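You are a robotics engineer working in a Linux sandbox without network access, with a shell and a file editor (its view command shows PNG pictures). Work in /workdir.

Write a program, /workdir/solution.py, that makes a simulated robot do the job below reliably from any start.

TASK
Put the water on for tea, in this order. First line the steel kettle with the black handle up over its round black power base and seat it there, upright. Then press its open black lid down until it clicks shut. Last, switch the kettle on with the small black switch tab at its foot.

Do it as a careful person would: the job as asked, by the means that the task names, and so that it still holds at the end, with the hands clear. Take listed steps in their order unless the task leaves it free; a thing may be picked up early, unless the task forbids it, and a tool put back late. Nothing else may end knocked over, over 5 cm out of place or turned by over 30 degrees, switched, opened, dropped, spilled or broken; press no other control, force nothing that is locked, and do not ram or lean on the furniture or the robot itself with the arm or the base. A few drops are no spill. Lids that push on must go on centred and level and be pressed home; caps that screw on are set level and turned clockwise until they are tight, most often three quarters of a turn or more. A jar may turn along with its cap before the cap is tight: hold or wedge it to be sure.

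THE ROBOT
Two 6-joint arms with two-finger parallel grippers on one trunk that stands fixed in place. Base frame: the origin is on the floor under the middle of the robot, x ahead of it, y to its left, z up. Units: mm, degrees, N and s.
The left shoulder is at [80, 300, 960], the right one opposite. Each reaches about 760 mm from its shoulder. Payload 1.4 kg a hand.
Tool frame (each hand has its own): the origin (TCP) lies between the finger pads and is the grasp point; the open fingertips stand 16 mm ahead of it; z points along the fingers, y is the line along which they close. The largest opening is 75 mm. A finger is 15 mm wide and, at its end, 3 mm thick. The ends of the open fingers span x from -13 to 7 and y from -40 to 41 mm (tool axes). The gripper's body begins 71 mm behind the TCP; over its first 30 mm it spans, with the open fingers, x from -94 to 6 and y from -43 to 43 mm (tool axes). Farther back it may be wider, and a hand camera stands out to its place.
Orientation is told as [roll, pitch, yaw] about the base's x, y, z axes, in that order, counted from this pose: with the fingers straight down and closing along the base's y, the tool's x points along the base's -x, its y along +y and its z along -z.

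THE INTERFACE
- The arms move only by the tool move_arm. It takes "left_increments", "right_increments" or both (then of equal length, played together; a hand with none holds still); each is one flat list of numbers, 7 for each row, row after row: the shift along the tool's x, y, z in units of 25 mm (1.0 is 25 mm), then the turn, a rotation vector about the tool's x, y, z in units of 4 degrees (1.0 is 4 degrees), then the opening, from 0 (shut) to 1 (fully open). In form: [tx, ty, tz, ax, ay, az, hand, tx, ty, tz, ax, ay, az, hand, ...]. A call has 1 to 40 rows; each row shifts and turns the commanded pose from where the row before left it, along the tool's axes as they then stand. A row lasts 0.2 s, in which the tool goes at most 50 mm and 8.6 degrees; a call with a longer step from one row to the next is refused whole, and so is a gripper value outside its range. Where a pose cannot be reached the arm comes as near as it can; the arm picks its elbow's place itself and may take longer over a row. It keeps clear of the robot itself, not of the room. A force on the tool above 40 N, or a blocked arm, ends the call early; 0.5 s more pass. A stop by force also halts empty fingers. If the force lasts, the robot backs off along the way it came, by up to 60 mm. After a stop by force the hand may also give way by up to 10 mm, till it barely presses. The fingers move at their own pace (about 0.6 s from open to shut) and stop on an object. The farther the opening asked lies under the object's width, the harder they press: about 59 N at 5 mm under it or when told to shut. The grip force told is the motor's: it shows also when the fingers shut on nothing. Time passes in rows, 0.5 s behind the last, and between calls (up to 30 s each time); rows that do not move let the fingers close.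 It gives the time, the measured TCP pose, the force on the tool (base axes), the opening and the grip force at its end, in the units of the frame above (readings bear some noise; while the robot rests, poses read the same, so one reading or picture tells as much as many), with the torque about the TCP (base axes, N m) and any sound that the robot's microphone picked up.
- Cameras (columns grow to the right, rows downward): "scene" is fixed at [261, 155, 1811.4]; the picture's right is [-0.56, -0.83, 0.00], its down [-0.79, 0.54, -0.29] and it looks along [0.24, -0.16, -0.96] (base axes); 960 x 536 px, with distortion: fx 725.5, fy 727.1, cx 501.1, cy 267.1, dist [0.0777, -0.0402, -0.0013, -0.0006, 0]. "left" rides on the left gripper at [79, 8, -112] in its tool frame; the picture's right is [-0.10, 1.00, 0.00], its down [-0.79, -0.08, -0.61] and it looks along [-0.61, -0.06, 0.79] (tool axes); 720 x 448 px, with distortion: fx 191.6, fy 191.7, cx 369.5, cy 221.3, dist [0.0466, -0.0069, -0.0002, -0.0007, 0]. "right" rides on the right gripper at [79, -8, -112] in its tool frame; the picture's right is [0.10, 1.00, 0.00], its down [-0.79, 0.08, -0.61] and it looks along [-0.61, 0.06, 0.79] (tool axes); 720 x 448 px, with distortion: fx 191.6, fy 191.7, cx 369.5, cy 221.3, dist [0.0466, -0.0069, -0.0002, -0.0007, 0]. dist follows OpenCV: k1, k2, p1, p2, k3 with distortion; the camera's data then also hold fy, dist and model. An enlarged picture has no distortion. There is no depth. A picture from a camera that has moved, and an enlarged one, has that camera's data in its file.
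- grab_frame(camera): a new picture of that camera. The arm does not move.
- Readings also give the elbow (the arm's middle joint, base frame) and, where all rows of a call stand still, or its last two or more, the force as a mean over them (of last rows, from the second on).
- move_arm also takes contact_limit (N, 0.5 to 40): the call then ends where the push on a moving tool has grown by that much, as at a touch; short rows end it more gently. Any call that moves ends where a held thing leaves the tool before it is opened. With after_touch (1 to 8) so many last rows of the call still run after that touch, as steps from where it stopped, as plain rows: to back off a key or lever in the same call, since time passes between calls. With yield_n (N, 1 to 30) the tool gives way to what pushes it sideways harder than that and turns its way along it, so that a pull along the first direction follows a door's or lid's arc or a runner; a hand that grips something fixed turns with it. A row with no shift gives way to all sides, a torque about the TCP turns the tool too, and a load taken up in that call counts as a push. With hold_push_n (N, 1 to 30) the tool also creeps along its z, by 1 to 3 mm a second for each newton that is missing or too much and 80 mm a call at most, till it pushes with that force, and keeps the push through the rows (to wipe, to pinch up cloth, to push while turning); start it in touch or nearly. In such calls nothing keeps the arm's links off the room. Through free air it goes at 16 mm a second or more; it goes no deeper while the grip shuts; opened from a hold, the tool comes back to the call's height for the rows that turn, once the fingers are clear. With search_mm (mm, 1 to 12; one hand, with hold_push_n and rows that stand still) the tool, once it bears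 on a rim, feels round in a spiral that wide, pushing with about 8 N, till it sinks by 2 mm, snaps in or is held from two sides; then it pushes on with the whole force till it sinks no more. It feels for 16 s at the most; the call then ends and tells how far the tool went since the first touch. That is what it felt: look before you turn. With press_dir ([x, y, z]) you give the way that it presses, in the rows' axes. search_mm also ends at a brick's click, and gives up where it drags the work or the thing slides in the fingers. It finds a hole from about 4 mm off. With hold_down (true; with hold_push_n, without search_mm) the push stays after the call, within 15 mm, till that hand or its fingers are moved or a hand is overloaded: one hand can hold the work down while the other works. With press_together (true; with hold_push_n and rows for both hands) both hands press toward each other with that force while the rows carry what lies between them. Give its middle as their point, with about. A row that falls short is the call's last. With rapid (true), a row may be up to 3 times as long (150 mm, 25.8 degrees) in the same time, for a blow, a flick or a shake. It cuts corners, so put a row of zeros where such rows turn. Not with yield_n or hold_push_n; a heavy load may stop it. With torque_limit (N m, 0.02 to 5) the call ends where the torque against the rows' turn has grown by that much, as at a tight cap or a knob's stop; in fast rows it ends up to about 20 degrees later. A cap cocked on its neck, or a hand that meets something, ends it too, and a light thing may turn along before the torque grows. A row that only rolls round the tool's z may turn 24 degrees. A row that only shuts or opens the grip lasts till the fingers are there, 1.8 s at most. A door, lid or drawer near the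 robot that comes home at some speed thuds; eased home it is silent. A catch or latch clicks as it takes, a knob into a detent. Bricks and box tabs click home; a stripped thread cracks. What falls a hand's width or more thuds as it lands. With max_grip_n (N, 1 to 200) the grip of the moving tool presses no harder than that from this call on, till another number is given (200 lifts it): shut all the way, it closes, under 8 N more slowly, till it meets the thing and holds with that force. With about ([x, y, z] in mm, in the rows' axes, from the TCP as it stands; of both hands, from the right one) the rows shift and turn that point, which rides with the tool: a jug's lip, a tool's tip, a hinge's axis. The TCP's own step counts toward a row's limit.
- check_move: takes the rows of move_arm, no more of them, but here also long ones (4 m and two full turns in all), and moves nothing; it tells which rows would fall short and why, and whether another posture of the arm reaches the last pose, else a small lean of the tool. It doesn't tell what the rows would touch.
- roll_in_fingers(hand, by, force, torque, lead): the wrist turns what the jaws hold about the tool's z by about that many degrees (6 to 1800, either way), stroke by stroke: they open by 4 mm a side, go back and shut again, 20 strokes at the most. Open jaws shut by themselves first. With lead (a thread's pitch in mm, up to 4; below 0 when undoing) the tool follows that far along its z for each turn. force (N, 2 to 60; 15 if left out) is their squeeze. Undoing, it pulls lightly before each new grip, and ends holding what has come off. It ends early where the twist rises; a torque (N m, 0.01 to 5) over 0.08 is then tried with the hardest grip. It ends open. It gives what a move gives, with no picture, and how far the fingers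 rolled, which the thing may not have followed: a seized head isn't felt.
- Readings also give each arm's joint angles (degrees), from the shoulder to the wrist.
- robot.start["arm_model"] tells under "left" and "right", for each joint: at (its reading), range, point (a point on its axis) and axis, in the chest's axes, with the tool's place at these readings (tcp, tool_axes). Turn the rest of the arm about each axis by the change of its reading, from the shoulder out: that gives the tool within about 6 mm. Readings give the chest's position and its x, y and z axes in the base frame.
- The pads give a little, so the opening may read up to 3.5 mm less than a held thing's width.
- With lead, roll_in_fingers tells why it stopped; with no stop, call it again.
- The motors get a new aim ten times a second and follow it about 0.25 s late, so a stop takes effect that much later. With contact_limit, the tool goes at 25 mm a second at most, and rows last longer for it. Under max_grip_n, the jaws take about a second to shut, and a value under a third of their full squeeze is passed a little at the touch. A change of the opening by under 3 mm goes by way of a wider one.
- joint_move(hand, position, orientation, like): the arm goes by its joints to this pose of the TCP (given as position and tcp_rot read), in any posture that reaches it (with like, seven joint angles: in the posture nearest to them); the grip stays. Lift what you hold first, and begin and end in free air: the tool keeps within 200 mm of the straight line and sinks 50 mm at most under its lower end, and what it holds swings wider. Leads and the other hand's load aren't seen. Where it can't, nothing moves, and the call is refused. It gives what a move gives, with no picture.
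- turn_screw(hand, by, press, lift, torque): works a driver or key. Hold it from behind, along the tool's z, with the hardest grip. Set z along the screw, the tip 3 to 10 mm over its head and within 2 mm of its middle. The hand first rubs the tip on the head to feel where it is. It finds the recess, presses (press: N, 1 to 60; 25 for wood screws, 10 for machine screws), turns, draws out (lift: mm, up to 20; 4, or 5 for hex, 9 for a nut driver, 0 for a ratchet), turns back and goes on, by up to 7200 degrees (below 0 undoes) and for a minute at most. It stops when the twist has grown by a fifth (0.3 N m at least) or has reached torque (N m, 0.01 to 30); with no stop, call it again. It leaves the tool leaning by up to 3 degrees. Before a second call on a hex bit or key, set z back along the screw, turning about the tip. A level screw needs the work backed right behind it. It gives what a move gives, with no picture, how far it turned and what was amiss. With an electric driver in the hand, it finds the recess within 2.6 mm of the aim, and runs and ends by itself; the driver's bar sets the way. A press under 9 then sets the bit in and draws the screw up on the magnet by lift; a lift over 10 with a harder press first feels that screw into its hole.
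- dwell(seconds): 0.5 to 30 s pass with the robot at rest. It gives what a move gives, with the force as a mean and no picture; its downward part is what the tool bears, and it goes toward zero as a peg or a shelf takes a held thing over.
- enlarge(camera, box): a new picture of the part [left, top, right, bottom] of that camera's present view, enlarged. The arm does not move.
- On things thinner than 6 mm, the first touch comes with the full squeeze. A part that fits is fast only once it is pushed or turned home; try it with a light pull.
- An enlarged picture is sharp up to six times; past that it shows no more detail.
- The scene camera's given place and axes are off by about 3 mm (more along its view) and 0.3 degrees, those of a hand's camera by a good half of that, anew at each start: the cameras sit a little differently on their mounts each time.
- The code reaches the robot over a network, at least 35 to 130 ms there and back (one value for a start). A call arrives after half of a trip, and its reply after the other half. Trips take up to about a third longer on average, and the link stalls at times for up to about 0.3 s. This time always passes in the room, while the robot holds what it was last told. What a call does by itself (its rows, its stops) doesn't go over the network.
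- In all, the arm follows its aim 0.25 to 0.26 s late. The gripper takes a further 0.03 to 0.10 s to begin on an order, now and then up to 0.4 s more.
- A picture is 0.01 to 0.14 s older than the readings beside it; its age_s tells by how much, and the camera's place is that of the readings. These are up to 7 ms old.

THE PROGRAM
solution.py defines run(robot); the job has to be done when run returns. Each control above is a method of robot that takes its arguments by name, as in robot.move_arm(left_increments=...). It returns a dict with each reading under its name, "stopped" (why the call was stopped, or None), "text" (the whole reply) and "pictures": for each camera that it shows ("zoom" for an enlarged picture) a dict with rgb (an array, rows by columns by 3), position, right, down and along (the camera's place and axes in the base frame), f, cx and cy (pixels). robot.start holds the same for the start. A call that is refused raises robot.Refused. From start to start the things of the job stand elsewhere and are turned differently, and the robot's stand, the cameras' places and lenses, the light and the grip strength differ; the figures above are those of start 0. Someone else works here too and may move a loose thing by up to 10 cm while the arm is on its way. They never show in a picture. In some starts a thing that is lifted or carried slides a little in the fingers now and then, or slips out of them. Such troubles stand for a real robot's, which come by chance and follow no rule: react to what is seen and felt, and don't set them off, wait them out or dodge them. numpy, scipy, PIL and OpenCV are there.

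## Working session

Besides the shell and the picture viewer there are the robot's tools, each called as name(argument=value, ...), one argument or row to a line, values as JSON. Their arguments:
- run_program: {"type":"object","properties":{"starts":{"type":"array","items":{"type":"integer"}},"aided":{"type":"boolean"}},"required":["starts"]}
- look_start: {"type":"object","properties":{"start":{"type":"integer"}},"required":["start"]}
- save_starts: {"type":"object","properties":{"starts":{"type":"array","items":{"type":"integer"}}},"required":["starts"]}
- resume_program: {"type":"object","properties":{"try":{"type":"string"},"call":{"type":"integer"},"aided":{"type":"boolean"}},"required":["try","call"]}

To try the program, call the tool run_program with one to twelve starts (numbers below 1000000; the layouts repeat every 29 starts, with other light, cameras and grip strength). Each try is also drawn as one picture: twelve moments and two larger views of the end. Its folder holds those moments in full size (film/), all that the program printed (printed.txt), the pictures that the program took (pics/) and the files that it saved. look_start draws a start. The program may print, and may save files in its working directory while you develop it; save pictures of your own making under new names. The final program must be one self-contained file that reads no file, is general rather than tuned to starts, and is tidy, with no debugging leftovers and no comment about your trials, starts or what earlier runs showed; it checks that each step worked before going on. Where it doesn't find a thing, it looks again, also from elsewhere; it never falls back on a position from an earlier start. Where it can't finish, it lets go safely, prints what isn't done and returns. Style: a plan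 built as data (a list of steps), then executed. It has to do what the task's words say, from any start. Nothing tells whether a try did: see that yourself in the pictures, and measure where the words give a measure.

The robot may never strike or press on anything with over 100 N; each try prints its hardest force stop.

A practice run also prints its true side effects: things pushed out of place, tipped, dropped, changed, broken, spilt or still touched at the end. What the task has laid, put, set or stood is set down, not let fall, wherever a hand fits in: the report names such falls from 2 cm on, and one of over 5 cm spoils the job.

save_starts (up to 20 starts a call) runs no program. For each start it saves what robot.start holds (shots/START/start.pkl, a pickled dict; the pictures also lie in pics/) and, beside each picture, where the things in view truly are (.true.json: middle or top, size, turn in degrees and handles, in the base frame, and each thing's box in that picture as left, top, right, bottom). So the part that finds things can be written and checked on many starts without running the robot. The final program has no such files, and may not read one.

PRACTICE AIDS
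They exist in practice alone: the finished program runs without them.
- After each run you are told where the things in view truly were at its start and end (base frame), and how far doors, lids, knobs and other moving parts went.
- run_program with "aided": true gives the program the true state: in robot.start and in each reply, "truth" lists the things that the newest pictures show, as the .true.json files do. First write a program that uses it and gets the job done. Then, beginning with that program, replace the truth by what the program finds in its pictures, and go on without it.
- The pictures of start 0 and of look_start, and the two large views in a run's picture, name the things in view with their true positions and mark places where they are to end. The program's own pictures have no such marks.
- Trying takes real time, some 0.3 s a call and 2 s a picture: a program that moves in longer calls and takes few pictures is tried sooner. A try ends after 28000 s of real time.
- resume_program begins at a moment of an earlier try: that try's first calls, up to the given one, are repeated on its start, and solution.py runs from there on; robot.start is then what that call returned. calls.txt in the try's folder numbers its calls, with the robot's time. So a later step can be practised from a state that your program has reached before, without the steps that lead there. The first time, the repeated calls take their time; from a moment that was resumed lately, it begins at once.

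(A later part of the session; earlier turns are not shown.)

```bash
cd /workdir; wc dev/prog.py; sed -n 1,420p dev/prog.py
```

```text
 1147  6488 54129 dev/prog.py
"""Put the water on: seat the kettle on its base, press its lid shut, switch it on.

Lengths are in mm, angles in degrees, forces in N; poses are 4 x 4 matrices. Kettle and base
are found by fitting their outlines to the pictures. The left arm does all the work, guided
by its own camera wherever it is close to something.
"""
from collections import namedtuple
from contextlib import suppress
from functools import partial

import cv2
import numpy as np
from scipy.interpolate import splev, splprep
from scipy.spatial.distance import cdist
from scipy.spatial.transform import Rotation

X, Y, Z = np.eye(3)
FINGERS_DOWN = np.diag([-1., 1, -1])
FAST, SLOW, GENTLE = 150., 60., 25.


class Trouble(Exception):
    """Something did not go as the step needs it."""


class Stopped(Trouble):
    """The arm has met something that does not give way."""


# ---------------------------------------------------------------------------- geometry

def unit(v):
    return v / np.maximum(np.linalg.norm(v, axis=-1, keepdims=True), 1e-9)


def dot(a, b):
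    return np.sum(a * b, -1)


def ring(angles):
    a = np.radians(angles)
    return np.stack([np.cos(a), np.sin(a), 0 * a], -1)


def heading(v):
    return np.degrees(np.arctan2(v[1], v[0]))


def turn(vector):
    T = np.eye(4)
    T[:3, :3] = cv2.Rodrigues(np.radians(vector))[0]
    return T


def shift(vector):
    T = np.eye(4)
    T[:3, 3] = vector
    return T


def turn_about(point, vector):
    return shift(point) @ turn(vector) @ shift(-point)


def inverse(T):
    return np.linalg.inv(T)


def apply(T, points):
    return np.asarray(points, float) @ T[:3, :3].T + T[:3, 3]


def difference(A, B):
    """The shift and the turn that lead from pose A to pose B, in their common frame."""
    spin = Rotation.from_matrix(B[:3, :3] @ A[:3, :3].T).as_rotvec(degrees=True)
    return np.r_[B[:3, 3] - A[:3, 3], spin]


def moved(T, change):
    return shift(change[:3]) @ turn_about(T[:3, 3], change[3:]) @ T


def apart(A, B):
    """Distance and angle between two poses."""
    return np.linalg.norm(difference(A, B).reshape(2, 3), axis=1)


def path(A, B, step, angle):
    """Poses that lead from A to B in equal steps of at most that length and angle."""
    count = max(1, int(np.ceil(max(apart(A, B) / [step, angle]))))
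    return [moved(A, difference(A, B) * (i + 1) / count) for i in range(count)]


def upright(position, yaw=0.):
    return shift(position) @ turn(yaw * Z)


def tilt(T):
    return np.degrees(np.arccos(min(T[2, 2], 1.)))


def pointing(towards, dip, roll):
    """A tool that points towards a heading, so far under the level, rolled about itself."""
    return turn(towards * Z) @ turn((dip + 90.) * Y) @ turn(roll * Z)


# ---------------------------------------------------------------------------- shapes
# The kettle's frame lies under the middle of its foot, with x towards the handle.

COUNTER_HEIGHT = 760.
BASE_RADIUS, BASE_HEIGHT, SEAT_HEIGHT = 90.3, 23., 16.5
KETTLE_WEIGHT, KETTLE_MIDDLE = 11., np.array([5., 0, 80])
BODY_HEIGHTS, BODY_RADII = (22, 80, 135, 190), (78.3, 73.4, 67.4, 61.7)
BAND_HEIGHT, MOUTH_HEIGHT, MOUTH_RADIUS, SPOUT_LENGTH = 16.3, 195.7, 55.6, 20.
GAUGE_SIDES = (-112., -92.)
HANDLE_KNOTS = ((60, 178.6), (85, 180.7), (107.2, 177.8), (119.5, 160), (123.6, 120),
                (126, 80), (120.3, 54.6), (100, 42.7), (76, 36.2))
HANDLE_RADIUS, GRIP_POINT = 11.1, np.array([97., 0, 180])
HINGE, LID_OPEN, LID_MIDDLE, LID_RADIUS, LID_LENGTH = np.array([61.6, 0, 199]), 82., 62.4, 58.2, 105.
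KNOB, KNOB_PROFILE = np.array([77., 0, 24]), ((5, -8), (5, -6), (11.5, 0), (11.5, 2))
TAB = turn(-60. * Z) @ shift([112., 0, 26])
TAB_SIZE = np.array([28., 25, 5])
FINGERTIP = 16 * Z


def body_radius(height):
    return np.interp(height, BODY_HEIGHTS, BODY_RADII)


def handle_line(count):
    """Points and tangents along the middle of the handle."""
    curve = splprep(np.transpose(HANDLE_KNOTS), s=0)[0]
    along = np.linspace(0, 1, count)
    (x, z), (dx, dz) = splev(along, curve), splev(along, curve, der=1)
    return np.stack([x, 0 * x, z], -1), unit(np.stack([dx, 0 * x, dz], -1))


HANDLE, HANDLE_TANGENTS = handle_line(40)


def lid_frame(angle):
    """At the hinge; x runs along the lid and z out of its top."""
    return shift(HINGE) @ turn(angle * Y) @ turn(180. * Z)


def lowest_edge(kettle):
    """The point of the foot's rim, in the kettle's frame, that is lowest at this pose."""
    return BODY_RADII[0] * unit(-kettle[2, :3] * [1, 1, 0])


def box(low, high):
    return np.stack(np.meshgrid(*zip(low, high)), -1).reshape(-1, 3).astype(float)


def rod(start, end, radius):
    return np.vstack([box(p - radius, p + radius) for p in (start, end)])


def kettle_parts(lid):
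    """Convex parts of the kettle."""
    around = ring(np.arange(0, 360, 15))
    return [np.vstack([around * BODY_RADII[0], around * BODY_RADII[-1] + MOUTH_HEIGHT * Z]),
            apply(lid_frame(lid), around * LID_RADIUS + LID_MIDDLE * X),
            apply(TAB, box([-35, -13, -6], [14, 13, 0])),
            *(rod(a, b, HANDLE_RADIUS) for a, b in zip(HANDLE[::3], HANDLE[3::3]))]


def hand_parts(gap):
    """Convex parts of a hand in its tool frame."""
    finger = np.array([(4, 0, 17), (-9, 0, 17), (4, 3, 17), (-9, 3, 17), (8, 0, -52),
                       (8, 25, -44), (-60, 0, -45), (-60, 25, -44)]) + gap / 2 * Y
    slide = box([-94, -10, -66], [8, gap / 2 + 24, -46])
    return [finger, finger * [1, -1, 1], slide, slide * [1, -1, 1],
            box([-94, -44, -90], [8, 44, -58]), box([-80, -34, -130], [-10, 34, -80])]


CAMERA_STALK = rod(np.array([-10., 0, -120]), np.array([84., 0, -112]), 14)


STEEL, BLACK, GLOSSY, FLANK = range(4)


def edges(points, along, outward, surface, keep=True):
    """Rows of an outline: a point, the edge's direction, its outer side, the surface inside."""
    rows = np.column_stack([*np.broadcast_arrays(points, along, outward), np.full(len(points), surface)])
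    return rows[np.broadcast_to(keep, len(rows))]


def body_edges(eye):
    heights = np.linspace(26, 176, 16)
    radii, slope = body_radius(heights), -.1
    cosine = (radii + slope * (eye[2] - heights)) / np.hypot(*eye[:2])
    rows = []
    for side in (1, -1):
        out = ring(heading(eye) + side * np.degrees(np.arccos(np.clip(cosine, -1, 1))))
        plain = (abs(cosine) < .85) & ((heights < 150) | (out[:, 0] > -.8))
        rows.append(edges(out * radii[:, None] + np.outer(heights, Z), Z + slope * out, out, FLANK, plain))

    angles = np.arange(2.5, 360, 5)
    out = ring(angles)
    band = out * BODY_RADII[0] + BAND_HEIGHT * Z
    sight = unit(eye - band)
    facing = dot(sight, out - slope * Z)
    rows.append(edges(band, ring(angles + 90), out * sight[:, 2:] - np.outer(facing, Z), STEEL, facing > .04))

    spout = SPOUT_LENGTH * np.exp(-((angles - 180) / 17.3) ** 2)
    mouth = out * (MOUTH_RADIUS + spout)[:, None] + MOUTH_HEIGHT * Z
    along = unit(np.roll(mouth, -1, 0) - np.roll(mouth, 1, 0))
    rows.append(edges(mouth, along, np.cross(along, Z), BLACK, unit(eye - MOUTH_HEIGHT * Z)[2] > .6))

    heights = np.linspace(40, 130, 8)
    for angle, side in zip(GAUGE_SIDES, (-90, 90)):
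        out = ring(angle)
        gauge = np.outer(body_radius(heights), out) + np.outer(heights, Z)
        rows.append(edges(gauge, Z + slope * out, ring(angle + side), BLACK, dot(unit(eye - gauge), out - slope * Z) > .25))
    return np.vstack(rows)


def handle_and_tab_edges(eye):
    sight = unit(eye - HANDLE)
    across = unit(np.cross(HANDLE_TANGENTS, sight))
    rows = []
    for out in (across, -across):
        points = HANDLE + HANDLE_RADIUS * out
        free = np.hypot(points[:, 0], points[:, 1]) > body_radius(points[:, 2]) + 4
        rows.append(edges(points, HANDLE_TANGENTS, out, BLACK, free & (abs(dot(HANDLE_TANGENTS, sight)) < .96)))
    for out, along in ((X, Y), (Y, X), (-Y, X)):
        points = (out + np.outer(np.linspace(-.65, .65, 4), along)) * TAB_SIZE / 2
        if dot(apply(inverse(TAB), eye) - points[0], out) > 0:
            points -= TAB_SIZE * Z
        rows.append(edges(apply(TAB, points), TAB[:3, :3] @ along, TAB[:3, :3] @ out, BLACK))
    return np.vstack(rows)


def knob_edges(eye):
    """The sides of the knob's stem and head, where these stand out over the lid."""
    sight = unit(eye - KNOB)
    out = np.outer([1, 1, 1, 1, -1, -1, -1, -1], unit(np.cross(sight, Z)))
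    radii, heights = np.tile(KNOB_PROFILE, (2, 1)).T
    return edges(KNOB + out * radii[:, None] + np.outer(heights, Z), Z, out, BLACK, -.1 < sight[2] < .3)


def lid_edges(eye, angle):
    lid = lid_frame(angle)
    eye = apply(inverse(lid), eye)
    angles = np.arange(0, 360, 10)
    out = ring(angles)
    points = out * LID_RADIUS + LID_MIDDLE * X
    sight = unit(eye - points)
    points[:, 2] = np.where((dot(sight, out) > 0) == (eye[2] > 0), -1.6, 2.)
    plain = (abs(sight[:, 2]) > .4) | (angle == 0) & (sight[:, 2] > .1) & (dot(sight, out) > -.3)
    rim = edges(points, ring(angles + 90), out, BLACK, plain & (points[:, 0] > 6) & (points[:, 0] < LID_LENGTH - 3))
    points = np.outer(np.linspace(-24, 24, 6), Y) + [LID_LENGTH, 0, 2]
    front = edges(points, Y, X, BLACK, unit(eye - points)[:, 2] > .4)
    rows = np.vstack([rim, front, knob_edges(eye)])
    return np.hstack([apply(lid, rows[:, :3]), rows[:, 3:6] @ lid[:3, :3].T, rows[:, 6:9] @ lid[:3, :3].T, rows[:, 9:]])


def behind_body(points, eye, lid):
    """Which of the points the kettle's body hides from the eye, or its lid if an angle is given."""
    ray = points[:, None] + unit(eye - points)[:, None] * np.arange(8, 260, 9)[:, None]
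    hit = (np.hypot(ray[..., 0], ray[..., 1]) < body_radius(ray[..., 2]) - 1.5) & (abs(ray[..., 2] - 96.5) < 96.5)
    if lid is not None:
        ray = apply(inverse(lid_frame(lid)), ray)
        hit |= (np.hypot(ray[..., 0] - LID_MIDDLE, ray[..., 1]) < LID_RADIUS + 4) & (abs(ray[..., 2] - 3.5) < 12.5)
    return hit.any(1)


def behind_balls(points, eye, centres, radius, nearest):
    offsets = centres - points[:, None]
    depth = dot(offsets, unit(eye - points)[:, None])
    return ((depth > nearest) & (dot(offsets, offsets) - depth ** 2 < radius ** 2)).any(1)


def kettle_outline(eye, lid):
    """The edges that show from an eye given in the kettle's frame."""
    body, fittings, cover = body_edges(eye), handle_and_tab_edges(eye), lid_edges(eye, lid)
    balls = np.vstack([HANDLE, apply(TAB, np.outer([-28, -14, 0], X) - 4 * Z)])
    return np.vstack([
        body[~behind_body(body[:, :3], eye, lid) & ~behind_balls(body[:, :3], eye, balls, 16, -5)],
        fittings[~behind_body(fittings[:, :3], eye, lid) & ~behind_balls(fittings[:, :3], eye, HANDLE, 10, 6)],
        cover[~behind_body(cover[:, :3], eye, None) & ~behind_balls(cover[:, :3], eye, balls, 16, -5)]])


def base_outline(eye):
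    """The base's lower edge on the near side and its upper edge on the far side."""
    angles = np.arange(0, 360, 4)
    out = ring(angles)
    far = dot(eye - BASE_RADIUS * out, out) < 0
    return edges(BASE_RADIUS * out + np.outer(np.where(far, BASE_HEIGHT, 2.), Z), ring(angles + 90), out, GLOSSY)


# ---------------------------------------------------------------------------- pictures

class Fit(namedtuple('Fit', 'pose count share')):
    """A pose, how many points of the outline lie on edges there, and what share of those in view."""

    def merit(self):
        return self.count * self.share


class View:
    """A picture with its camera, and a mask of what hides things in it."""

    def __init__(self, picture):
        u, _, v = np.linalg.svd(np.transpose([picture['right'], picture['down'], picture['along']]))
        self.axes, self.eye = u @ v, np.array(picture['position'], float)
        self.focal = np.array([picture['f'], picture.get('fy', picture['f'])])
        self.centre = np.array([picture['cx'], picture['cy']])
        self.distortion = picture.get('dist', np.zeros(5))
        self.rgb = np.asarray(picture['rgb'], np.float32)
        low, high = self.rgb.min(2), self.rgb.max(2)
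        self.layers = cv2.GaussianBlur(np.dstack([low, high, 1.4 * high - low]), (0, 0), .8)
        self.darkness = .6 * np.median(high)
        self.free = np.zeros(low.shape, np.uint8)
        self.free[3:-3, 3:-3] = 1

    def pixels(self, points):
        p = (points - self.eye) @ self.axes
        depth = np.maximum(p[..., 2], 1.)
        x, y = p[..., 0] / depth, p[..., 1] / depth
        k1, k2, p1, p2, k3 = self.distortion
        r = np.minimum(x * x + y * y, 6.)
        gain = 1 + r * (k1 + r * (k2 + r * k3))
        bent = [x * gain + 2 * p1 * x * y + p2 * (r + 2 * x * x), y * gain + p1 * (r + 2 * y * y) + 2 * p2 * x * y]
        return np.stack(bent, -1) * self.focal + self.centre

    def scale(self, point):
        """Pixels to a mm at that point."""
        return self.focal[0] / max((point - self.eye) @ self.axes[:, 2], 50.)

    def hide(self, parts, margin):
        """Masks convex parts, widened by a margin in mm."""
        for points in parts:
            hull = cv2.convexHull(np.clip(self.pixels(points), -3000, 3000).astype(np.int32))
            cv2.fillConvexPoly(self.free, hull, 0)
            cv2.polylines(self.free, [hull], True, 0, 1 + int(2 * margin * self.scale(points.mean(0))))

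    @staticmethod
    def sample(layer, pixels):
        if not pixels.size:
            return np.zeros(pixels.shape[:2] + layer.shape[2:])
        return cv2.remap(layer, pixels.astype(np.float32), None, cv2.INTER_LINEAR)

    def shade(self, pixels, surface):
        """Steel is told by its paleness, black by its darkness, glossy black also by its lack of colour."""
        return np.choose(surface.astype(int), np.moveaxis(self.sample(self.layers, pixels), -1, 0), mode='wrap')

    @staticmethod
    def rise(inner, outer, surface):
        """The step in shade that a surface's edge should have; a steel flank in shadow may be the darker side."""
        step = outer - inner
        return np.choose(surface.astype(int), [-step, step, step, np.maximum(-step, .6 * step)])

    def scores(self, outline, pose, offsets, width):
        """How well the outline's contrasts show, with the thing shifted by each of the offsets."""
        rows = outline(apply(inverse(pose), self.eye))
        points, surface = apply(pose, rows[:, :3]), rows[:, 9]
        across = unit(np.cross(rows[:, 3:6] @ pose[:3, :3].T, self.eye - points))
        across *= width * np.sign(dot(across, rows[:, 6:9] @ pose[:3, :3].T))[:, None]
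        inner, outer = (self.pixels(p + offsets[:, None]) for p in (points - across, points + across))
        shown = self.sample(self.free, inner) * self.sample(self.free, outer)
        inner, outer = self.shade(inner, surface), self.shade(outer, surface)
        contrast = self.rise(inner, outer, surface) / (inner + outer + 30)
        return np.sum(np.clip(contrast, -.2, .35) * shown, 1) / max(len(rows), 1)

    def best_edges(self, pixels, normals, surface, reach):
        """For each point, the offset along its normal to the likeliest edge, and that edge's contrast."""
        steps = np.arange(-reach - 2, reach + 2.1, .5)
        profile = self.shade(pixels[:, None] + normals[:, None] * steps[:, None], surface[:, None])
        rise = self.rise(profile[:, :-6], profile[:, 6:], surface[:, None])
        contrast, steps = rise / ((profile[:, 6:] + profile[:, :-6]) / 2 + 25), steps[3:-3]
        peak = (rise[:, 1:-1] >= rise[:, 2:]) & (rise[:, 1:-1] > rise[:, :-2])
        merit = peak * np.clip(contrast[:, 1:-1], 0, .6) * np.exp(-.5 * (steps[1:-1] / (.8 * reach)) ** 2)
        row, best = np.arange(len(pixels)), merit.argmax(1) + 1
        before, at, after = (rise[row, best + i] for i in (-1, 0, 1))
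        offsets = steps[best] + .25 * np.clip((before - after) / np.minimum(before - 2 * at + after, -1e-6), -1, 1)
        shown = self.sample(self.free, (pixels + normals * offsets[:, None])[None])[0]
        return offsets, contrast[row, best] * (merit.max(1) > 0) * shown

    def fit(self, outline, pose, prior, spread, reaches=(10, 8, 6, 4, 3, 3)):
        """Draws the outline onto the picture's edges; spread tells how far to trust the prior pose."""
        trust = np.asarray(spread, float) ** -2
        for reach in reaches:
            rows = outline(apply(inverse(pose), self.eye))
            rows = rows[self.sample(self.free, self.pixels(apply(pose, rows[:, :3]))[None])[0] > 0]
            if len(rows) < 8:
                return Fit(pose, 0, 0.)
            points = apply(pose, rows[:, :3])
            pixels = self.pixels(points)
            along, outward = (self.pixels(points + rows[:, i:i + 3] @ pose[:3, :3].T) - pixels for i in (3, 6))
            normals = unit(along[:, ::-1] * [1, -1])
            normals *= np.where(dot(normals, outward) < 0, -1, 1)[:, None]
            offsets, contrast = self.best_edges(pixels, normals, rows[:, 9], reach)

            motions = [X, Y, Z] + [np.cross(np.radians(axis), points - pose[:3, 3]) for axis in (X, Y, Z)]
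            slopes = np.stack([dot(self.pixels(points + .1 * m) - pixels, normals) / .1 for m in motions], 1)
            worth = np.clip((contrast - .08) / .3, 0, 1) / max(reach / 3, 1) ** 2
            change = np.zeros(6)
            for width in np.maximum(reach / np.array([1, 2, 4, 4]), .8):
                weights = worth / (1 + ((offsets - slopes @ change) / width) ** 2) ** 2
                change = np.linalg.solve(slopes.T @ (slopes * weights[:, None]) + np.diag(trust),
                                         slopes.T @ (weights * offsets) + trust * difference(pose, prior))
            pose = moved(pose, change)
        matched = (contrast > .12) & (abs(offsets - slopes @ change) < 1.5)
        lightest = self.sample(self.layers[..., 1], pixels[:, None] + normals[:, None] * np.c_[-2:3]).max(1)
        black_on_black = (rows[:, 9] == BLACK) & (lightest < self.darkness) & ~matched
        return Fit(pose, int(matched.sum()), matched.sum() / max(np.sum(~black_on_black), 1))

    def search(self, outline, poses, offsets, width, spread, tries):
        """Fits the outline from the first pose, and from the most promising of all poses and offsets."""
        starts = []
        for pose in poses:
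            scores = self.scores(outline, pose, offsets, width)
            starts.append((scores.max(), shift(offsets[scores.argmax()]) @ pose))
        starts.sort(key=lambda start: -start[0])
        fits = [self.fit(outline, pose, pose, spread) for _, pose in [(0, poses[0])] + starts[:tries]]
        return max(fits, key=Fit.merit)
```

```bash
cd /workdir; sed -n 420,800p dev/prog.py
```

```text
def lattice(extent, step):
    """Offsets that fill a box of these half sizes."""
    axes = [step * np.arange(-(e // step), e // step + 1) for e in extent]
    return np.stack(np.meshgrid(*axes), -1).reshape(-1, 3).astype(float)


# ---------------------------------------------------------------------------- the arms

class Linkage:
    """The kinematics of one arm."""

    def __init__(self, start, hand):
        model, chest = start['arm_model'][hand], shift(start['chest position'])
        chest[:3, :3] = np.transpose(start['chest axes'])
        self.used = np.ptp(model['range'], axis=1) > 0
        self.rest, limits, points, axes = (np.array(model[k])[self.used] for k in ('at', 'range', 'point', 'axis'))
        self.low, self.high = limits.T
        self.points, self.axes = apply(chest, points), unit(axes @ chest[:3, :3].T)
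        self.tool = chest @ shift(model['tcp'])
        self.tool[:3, :3] = Rotation.from_matrix(chest[:3, :3] @ np.transpose(model['tool_axes'])).as_matrix()

    def chain(self, joints):
        """The tool's pose, and a point and the direction of each joint's axis."""
        T, points, axes = np.eye(4), [], []
        for point, axis, angle in zip(self.points, self.axes, joints - self.rest):
            points.append(apply(T, point))
            axes.append(T[:3, :3] @ axis)
            T = T @ turn_about(point, axis * angle)
        return T @ self.tool, np.array(points), np.array(axes)

    def solve(self, pose, joints):
        """The joint angles that come nearest to a pose from the given ones, and what they miss it by."""
        lever = 200.
        for _ in range(60):
            tool, points, axes = self.chain(joints)
            miss = difference(tool, pose) * np.repeat([1, np.radians(lever)], 3)
            if np.linalg.norm(miss) < .05:
                break
            slopes = np.vstack([np.cross(axes, tool[:3, 3] - points).T, lever * axes.T])
            step = np.degrees(np.linalg.solve(slopes.T @ slopes + 100 * np.eye(6), slopes.T @ miss))
            joints = np.clip(joints + step * min(1, 20 / abs(step).max()), self.low, self.high)
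        return joints, np.linalg.norm(miss)

    def links(self, joints):
        """Convex parts around the arm from its shoulder to its wrist."""
        points = self.chain(joints)[1]
        return [rod(points[i], points[i + 1], radius) for i, radius in ((1, 50), (2, 42), (3, 36), (4, 36))]


class Arm:
    """Drives an arm so that the sag and the friction of its soft joints are made up for."""

    STIFFNESS = np.radians([80e3, 80e3, 80e3, 10e3, 10e3, 10e3])
    FRICTION = np.array([.15, .62, .42, .3, .2, .25])
    LOAD_FRICTION = np.array([.08, .08, .08, .01, .01, .01])
    UNLOADED = (np.zeros(3), np.zeros(3))

    def __init__(self, robot, hand):
        self.robot, self.hand, self.linkage = robot, hand, Linkage(robot.start, hand)
        self.clicks, self.opening, self.load, self.bias = 0, 1., self.UNLOADED, np.zeros(6)
        self.read(robot.start)
        self.command = self.pose

    def read(self, reply):
        self.gap = reply[self.hand + '_finger_gap']
        self.pose = shift(reply[self.hand + '_position'])
        self.pose[:3, :3] = Rotation.from_euler('xyz', reply[self.hand + '_tcp_rot'], True).as_matrix() @ FINGERS_DOWN
        angles = np.array(reply[self.hand + '_joint angles'])[self.linkage.used]
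        self.joints = self.linkage.solve(self.pose, angles)[0]
        self.clicks += any(line.startswith('heard') and 'click' in line for line in reply['text'].splitlines())

    def parts(self, joints=None, tool=None):
        """Convex parts of arm and hand, as they stand or at other joint angles."""
        joints = self.joints if joints is None else joints
        tool = self.linkage.chain(joints)[0] if tool is None else tool
        return self.linkage.links(joints) + [apply(tool, part) for part in hand_parts(self.gap) + [CAMERA_STALK]]

    def sag(self, joints, load):
        """How far the command must lead each joint to bear a load: a force, and its point in the tool."""
        tool, points, axes = self.linkage.chain(joints)
        return -np.cross(axes, apply(tool, load[1]) - points) @ load[0] / self.STIFFNESS

    def leeway(self, pose, load=UNLOADED):
        """The least room that any joint has left at this pose; below zero where it is out of reach."""
        joints, miss = min((self.linkage.solve(pose, seed) for seed in (self.joints, self.linkage.rest)),
                           key=lambda solution: round(solution[1]))
        both = np.array([joints, joints + self.sag(joints, load)])
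        return min((both - self.linkage.low).min(), (self.linkage.high - both).min()) if miss < 1 else -miss

    def finish(self, reply):
        self.read(reply)
        if reply['stopped']:
            self.command = self.pose
            raise Stopped(reply['stopped'])

    def send_rows(self, rows, **options):
        for first in range(0, len(rows), 40):
            increments = [float(x) for row in rows[first:first + 40] for x in (*row, self.opening)]
            self.finish(self.robot.move_arm(**{self.hand + '_increments': increments}, **options))

    def send_line(self, command, speed):
        poses = [self.command] + path(self.command, command, min(speed * .2, 45), min(speed * .05, 8))
        self.command = command
        self.send_rows([difference(np.eye(4), inverse(a) @ b) / np.repeat([25, 4], 3) for a, b in zip(poses, poses[1:])])

    def send_joints(self, command, joints):
        like = np.zeros(len(self.linkage.used))
        like[self.linkage.used] = joints
        angles = Rotation.from_matrix(command[:3, :3] @ FINGERS_DOWN).as_euler('xyz', True)
        try:
            reply = self.robot.joint_move(hand=self.hand, position=command[:3, 3].tolist(),
                                          orientation=angles.tolist(), like=like.tolist())
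        except self.robot.Refused:
            self.send_line(command, SLOW)
        else:
            self.command = command
            self.finish(reply)

    def drive(self, goal, speed=None, touching=False):
        """Goes to joint angles: in a straight line if a speed (mm/s) is given, else by the joints."""
        before, sag = self.joints, self.sag(goal, self.load)
        friction = self.FRICTION + self.LOAD_FRICTION * abs(sag)
        aim = goal + sag + self.bias + friction * np.clip((goal - before) / .3, -1, 1)
        aim = np.clip(aim, self.linkage.low + .5, self.linkage.high - .5)
        command = self.linkage.chain(aim)[0]
        if speed:
            self.send_line(command, speed)
        else:
            self.send_joints(command, aim)
        if not touching:
            sliding = np.clip((self.joints - before) / .3, -1, 1)
            lag = aim - self.joints - self.sag(self.joints, self.load) - friction * sliding
            slack = friction * (1 - abs(sliding))
            self.bias = np.clip(self.bias + .5 * (np.clip(self.bias, lag - slack, lag + slack) - self.bias), -6, 6)

    def sweep(self, goal):
        """Goes a long way by the joints, in stages."""
        stages = int(abs(goal - self.joints).max() // 30) + 1
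        for joints in np.linspace(self.joints, goal, stages + 1)[1:]:
            self.drive(joints)

    def go(self, pose, speed=None, touching=False):
        self.drive(self.linkage.solve(pose, self.joints)[0], speed, touching)

    def go_exactly(self, pose, speed):
        for _ in range(3):
            self.go(pose, speed)
            if (apart(self.pose, pose) < [1.5, .7]).all():
                break

    def relax(self):
        """Stops bearing or pressing anything."""
        self.load, self.bias = self.UNLOADED, np.zeros(6)
        with suppress(Stopped):
            self.go(self.pose, SLOW, touching=True)

    def set_opening(self, opening, squeeze=200):
        self.opening = opening
        self.send_rows([np.zeros(6)] * 5, max_grip_n=squeeze)


# ---------------------------------------------------------------------------- the job

def handle_grasp(skew, roll, side=1):
    """Fingers above and below the handle's top bar, so that the kettle cannot swing in them.

    They come in skew to the bar, from one side or the other, which keeps them off the open lid.
    A roll about the bar leaves the wrist room to bear the weight, but makes the hold less firm.
    """
    return shift(GRIP_POINT) @ turn(-side * roll * X) @ pointing(180. - side * skew, 0, -side * 90.)


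def fingertip(place, direction):
    return shift(place) @ direction @ shift(-FINGERTIP)


def knob_pinch(direction, lid):
    """Fingers on the lid's knob; they turn with the lid only as far as the knob cannot pivot in them."""
    turned = turn(lid * Y) @ direction @ turn(-lid * direction[1, 1] * Y)
    return fingertip(apply(lid_frame(lid), KNOB), turned) @ shift([2, 0, 11])


def way_to_knob(direction):
    pinch = knob_pinch(direction, 0)
    return shift(-170 * direction[:3, 2] * [1, 1, 0] + 10 * Z) @ pinch, pinch @ shift(-45 * Z), pinch


CARRYING_GRASPS = [handle_grasp(45, 15), handle_grasp(54, 10)]
TURNING_GRASPS = CARRYING_GRASPS + [handle_grasp(45, 15, -1), handle_grasp(54, 10, -1), handle_grasp(42, 22)]
TURNS = (0, 25, -25, 40, -40, 55, -55)
LID_FINGERS = [pointing(towards, dip, -90.) for dip in (30, 24, 17) for towards in (165, 150)]
KNOB_FINGERS = [pointing(towards, dip, 0.) for dip in (32, 24) for towards in (105, 120, 135, 220)]
LID_LIFTS = (81, 88, 75, 84)  # the lid stays up only if let go near its stop, and the hand is no gauge of that
TAB_FINGERS = [pointing(185, dip, 0.) for dip in (55, 48, 42)]
GRASP_OPENING, KNOB_OPENING, STAND_OFF, CARRY_HEIGHT = .75, .6, 95., 38.
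HANDLE_FROM_ARM = 226.
WORK_AREA = lattice([220, 330, 0], 110) + [600, 50, 0]


class Job:
    """What is known of kettle and base, and the moves of which the plan is made."""

    def __init__(self, robot):
        self.robot, self.arm, self.idle_arm = robot, Arm(robot, 'left'), Arm(robot, 'right')
        self.counter, self.lid = COUNTER_HEIGHT, LID_OPEN
        self.kettle = self.base = None  # in the room, as the scene camera has them
        self.near = None  # the kettle as the hand's camera and the arm's readings have it
        self.grasp, self.grip = CARRYING_GRASPS[0], None  # the hand in the kettle's frame, as meant and as it holds
        self.picked_from = None
        self.close_by, self.lid_lifts = False, list(LID_LIFTS)

    # -- looking

    def hand_view(self):
        view = View(self.robot.grab_frame(camera=self.arm.hand)['pictures'][self.arm.hand])
        view.hide([apply(self.arm.pose, part) for part in hand_parts(self.arm.gap)], 1.5)
        return view

    def scene_view(self, around=None):
        """The scene camera's picture, whole or enlarged about some points, with the arms masked."""
        if around is None:
            view = View(self.robot.grab_frame(camera='scene')['pictures']['scene'])
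        else:
            whole = View(self.robot.start['pictures']['scene'])
            pixels = np.clip(whole.pixels(around), 0, whole.free.shape[::-1])
            frame = [int(x) for x in (*pixels.min(0), *pixels.max(0))]
            view = View(self.robot.enlarge(camera='scene', box=frame)['pictures']['zoom'])
        held = self.grip is not None
        view.hide(self.arm.parts(tool=self.kettle @ self.grip if held else None), 4 if held else 12)
        view.hide(self.idle_arm.parts(), 12)
        return view

    def find_kettle(self, view, poses, offsets, width, spread, tries):
        """The best fit of the kettle; the lid is taken to have moved where it fits clearly better so."""
        found = view.search(partial(kettle_outline, lid=self.lid), poses, offsets, width, spread, tries)
        other = view.fit(partial(kettle_outline, lid=LID_OPEN - self.lid), found.pose, found.pose, spread)
        same = view.fit(partial(kettle_outline, lid=self.lid), other.pose, found.pose, spread, (3, 3))
        if other.share > .8 and other.merit() > 1.1 * max(found.merit(), same.merit(), 32):
            self.lid, found = LID_OPEN - self.lid, other
        return found

    def spot_kettle(self, view, slack):
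        """The standing kettle where it was if it still shows there, or else anywhere on the counter."""
        spread = [30, 30, 8 * slack, 3 * slack, 3 * slack, 15]
        if self.kettle is not None:
            height = SEAT_HEIGHT if self.base is not None and self.gap_to_base() < BASE_RADIUS else 0.
            before = upright([*self.kettle[:2, 3], self.counter + height], heading(self.kettle[:3, 0]))
            found = self.find_kettle(view, [before], lattice([20, 20, 0], 5), 4 * slack, spread, 1)
            if found.count > 45 and found.share > .8:
                return found.pose
        poses = [upright(place + self.counter * Z, yaw) for place in WORK_AREA for yaw in range(0, 360, 12)]
        found = self.find_kettle(view, poses, lattice([50, 50, 0], 10), 6 * slack, spread, 8)
        return found.pose if found.count > 45 and found.share > .65 else None

    def spot_base(self, view, places):
        """The base where it was if it still shows there, or else near one of the places."""
        view.hide([apply(self.kettle, part) for part in kettle_parts(self.lid)], 4)
        flat = [.1, .01, .01, .01]
        if self.base is not None:
            before = upright([*self.base[:2, 3], self.counter])
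            found = view.fit(base_outline, before, before, [2, 2, *flat], (5, 4, 3, 3))
            if found.count > 15 and found.share > .5:
                return found.pose
        poses = [upright([x, y, self.counter]) for x, y, _ in places]
        found = view.search(base_outline, poses, lattice([56, 56, 0], 7), 6, [30, 30, *flat], 5)
        inside = view.pixels(apply(found.pose, ring(np.arange(0, 360, 20)) * 50 + SEAT_HEIGHT * Z))[None]
        light = view.sample(view.layers[..., 1], inside)[view.sample(view.free, inside) > 0]
        dark = len(light) > 3 and np.median(light) < view.darkness
        return found.pose if found.count > 24 and found.share > .55 and dark else None

    def look_out(self, yaw):
        """Holds the hand high and near the shoulder, where it hides nothing and sees the counter."""
        place = self.arm.linkage.points[1] + 330 * ring(yaw) + 230 * Z
        self.swing(shift(place) @ pointing(yaw, 30, 0.), 100)

    def survey(self):
        """Finds kettle and base with the scene camera; failing that, from elsewhere and with the hand's."""
        kettle = base = None
        for yaw, camera in ((None, 'scene'), (-50, 'scene'), (10, 'scene'), (-25, 'hand'), (-50, 'hand')):
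            if yaw is not None:
                self.look_out(yaw)
            view = self.scene_view() if camera == 'scene' else self.hand_view()
            if kettle is None:
                kettle = self.spot_kettle(view, 1 if camera == 'scene' else 2)
                if kettle is not None and self.kettle is None:
                    self.counter = kettle[2, 3]
            if kettle is not None:
                self.kettle = kettle
                base = self.spot_base(view, WORK_AREA)
                if base is None and self.base is not None and self.gap_to_base() < BASE_RADIUS:
                    base = self.base
            if base is not None:
                self.base = base
                return
        raise Trouble('the kettle was not found' if kettle is None else 'the base was not found')

    def look_close(self, doubt=10, turn_doubt=4):
        """Finds the kettle with the hand's camera, within about that many mm of where it is expected."""
        view = self.hand_view()
        axes = (Y, self.grasp[:3, 1] * np.sign(self.grasp[1, 1]))
        swung = [self.near @ turn_about(GRIP_POINT, angle * axis) for angle in range(-42, 20, 6) for axis in axes]
        askew = [turn_about(view.eye, 5 * axis) @ self.near for axis in (X, Y, Z, -X, -Y, -Z)]
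        fits = []
        for poses, extent in (([], doubt), (swung, 10), (askew, max(doubt, 35))):
            offsets = lattice([extent] * 3, 5)
            fits.append(self.find_kettle(view, [self.near] + poses, offsets, 4, np.repeat([20, turn_doubt], 3), 4))
            if fits[-1].count > 24 and fits[-1].share > .8:
                break
        found = max(fits, key=Fit.merit)
        if found.merit() < 20 or found.share < .62:
            raise Trouble('the hand does not see the kettle where it was')
        self.near = found.pose
        return view

    def look_under(self, view):
        """Places the base relative to the kettle, from a hand's view in which the kettle was just found."""
        view.hide([apply(self.near, part) for part in kettle_parts(self.lid)], 2)
        to_hand = self.near @ inverse(self.kettle)
        expected = to_hand @ upright([*self.base[:2, 3], self.counter])
        for extent, doubt, count, share in ((20, 20, 16, .55), (0, 2, 9, .7), (110, 20, 26, .7)):
            found = view.search(base_outline, [expected], lattice([extent, extent, 0], 4), 4,
                                [doubt, doubt, 3, 1, 1, .01], 1)
            if found.count >= count and found.share > share:
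                self.base = inverse(to_hand) @ found.pose
                return True
        return False

    def look_over(self):
        """Finds the kettle with the scene camera, enlarged to take in the base as well."""
        view = self.scene_view(np.vstack([apply(self.kettle, box([-100, -120, 0], [140, 100, 300])),
                                          self.base[:3, 3] + box([-150, -150, 0], [150, 150, 0])]))
        found = self.find_kettle(view, [self.kettle], lattice([12, 12, 0], 4), 4, [15, 15, 8, 3, 3, 4], 1)
        if found.count > 35 and found.share > .6:
            self.kettle = found.pose
        return view

    def sees_base(self, hand_view, scene_view):
        """Finds the base anew: with the hand's camera once the kettle is over it, or else from above."""
        if self.gap_to_base() < 50 and self.look_under(hand_view):
            return True
        base = self.spot_base(scene_view, self.base[:3, 3] + lattice([110, 110, 0], 110))
        self.base = self.base if base is None else base
        return base is not None

    def gap_to_base(self):
        return np.linalg.norm(self.kettle[:2, 3] - self.base[:2, 3])

    # -- moving the empty hand

    def make_room(self):
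        """Turns the idle arm out to its side, away from the counter and from the working hand."""
        self.idle_arm.sweep(self.idle_arm.linkage.rest - [28, 0, 0, 0, 0, 0])

    def clearance(self, joints):
        """How far arm and hand stay from the kettle and the counter at these joint angles."""
        points = np.vstack([(part[:, None] + part).reshape(-1, 3) / 2 for part in self.arm.parts(joints)[1:]])
        if self.kettle is None:
            return points[:, 2].min() - self.counter - HINGE[2] - LID_LENGTH
        local = apply(inverse(self.kettle), points)
        beside, above = np.hypot(local[:, 0], local[:, 1]) - BODY_RADII[0], local[:, 2] - HINGE[2] - KNOB[2]
        return min(np.hypot(np.maximum(beside, 0), np.maximum(above, 0)).min(),
                   cdist(local, np.vstack([HANDLE, TAB[:3, 3]])).min() - 15,
                   cdist(local, [apply(lid_frame(self.lid), LID_MIDDLE * X)]).min() - LID_RADIUS,
                   2 * (points[:, 2].min() - self.counter))

    def swing_over(self, pose, room):
        """Goes over to a pose with the shoulder raised till there is that much room; gives the joints there."""
        start, goal = self.arm.joints, self.arm.linkage.solve(pose, self.arm.joints)[0]
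        for lift in range(0, 70, 8):
            rise = np.array([0, -lift, 0, 0, 0, 0])
            if all(self.clearance(start + rise + t * (goal - start)) > room for t in np.linspace(.1, .9, 12)):
                break
        if lift:
            self.arm.sweep(start + rise)
        self.arm.sweep(goal + rise)
        return goal

    def swing(self, pose, room):
        self.arm.sweep(self.swing_over(pose, room))
```

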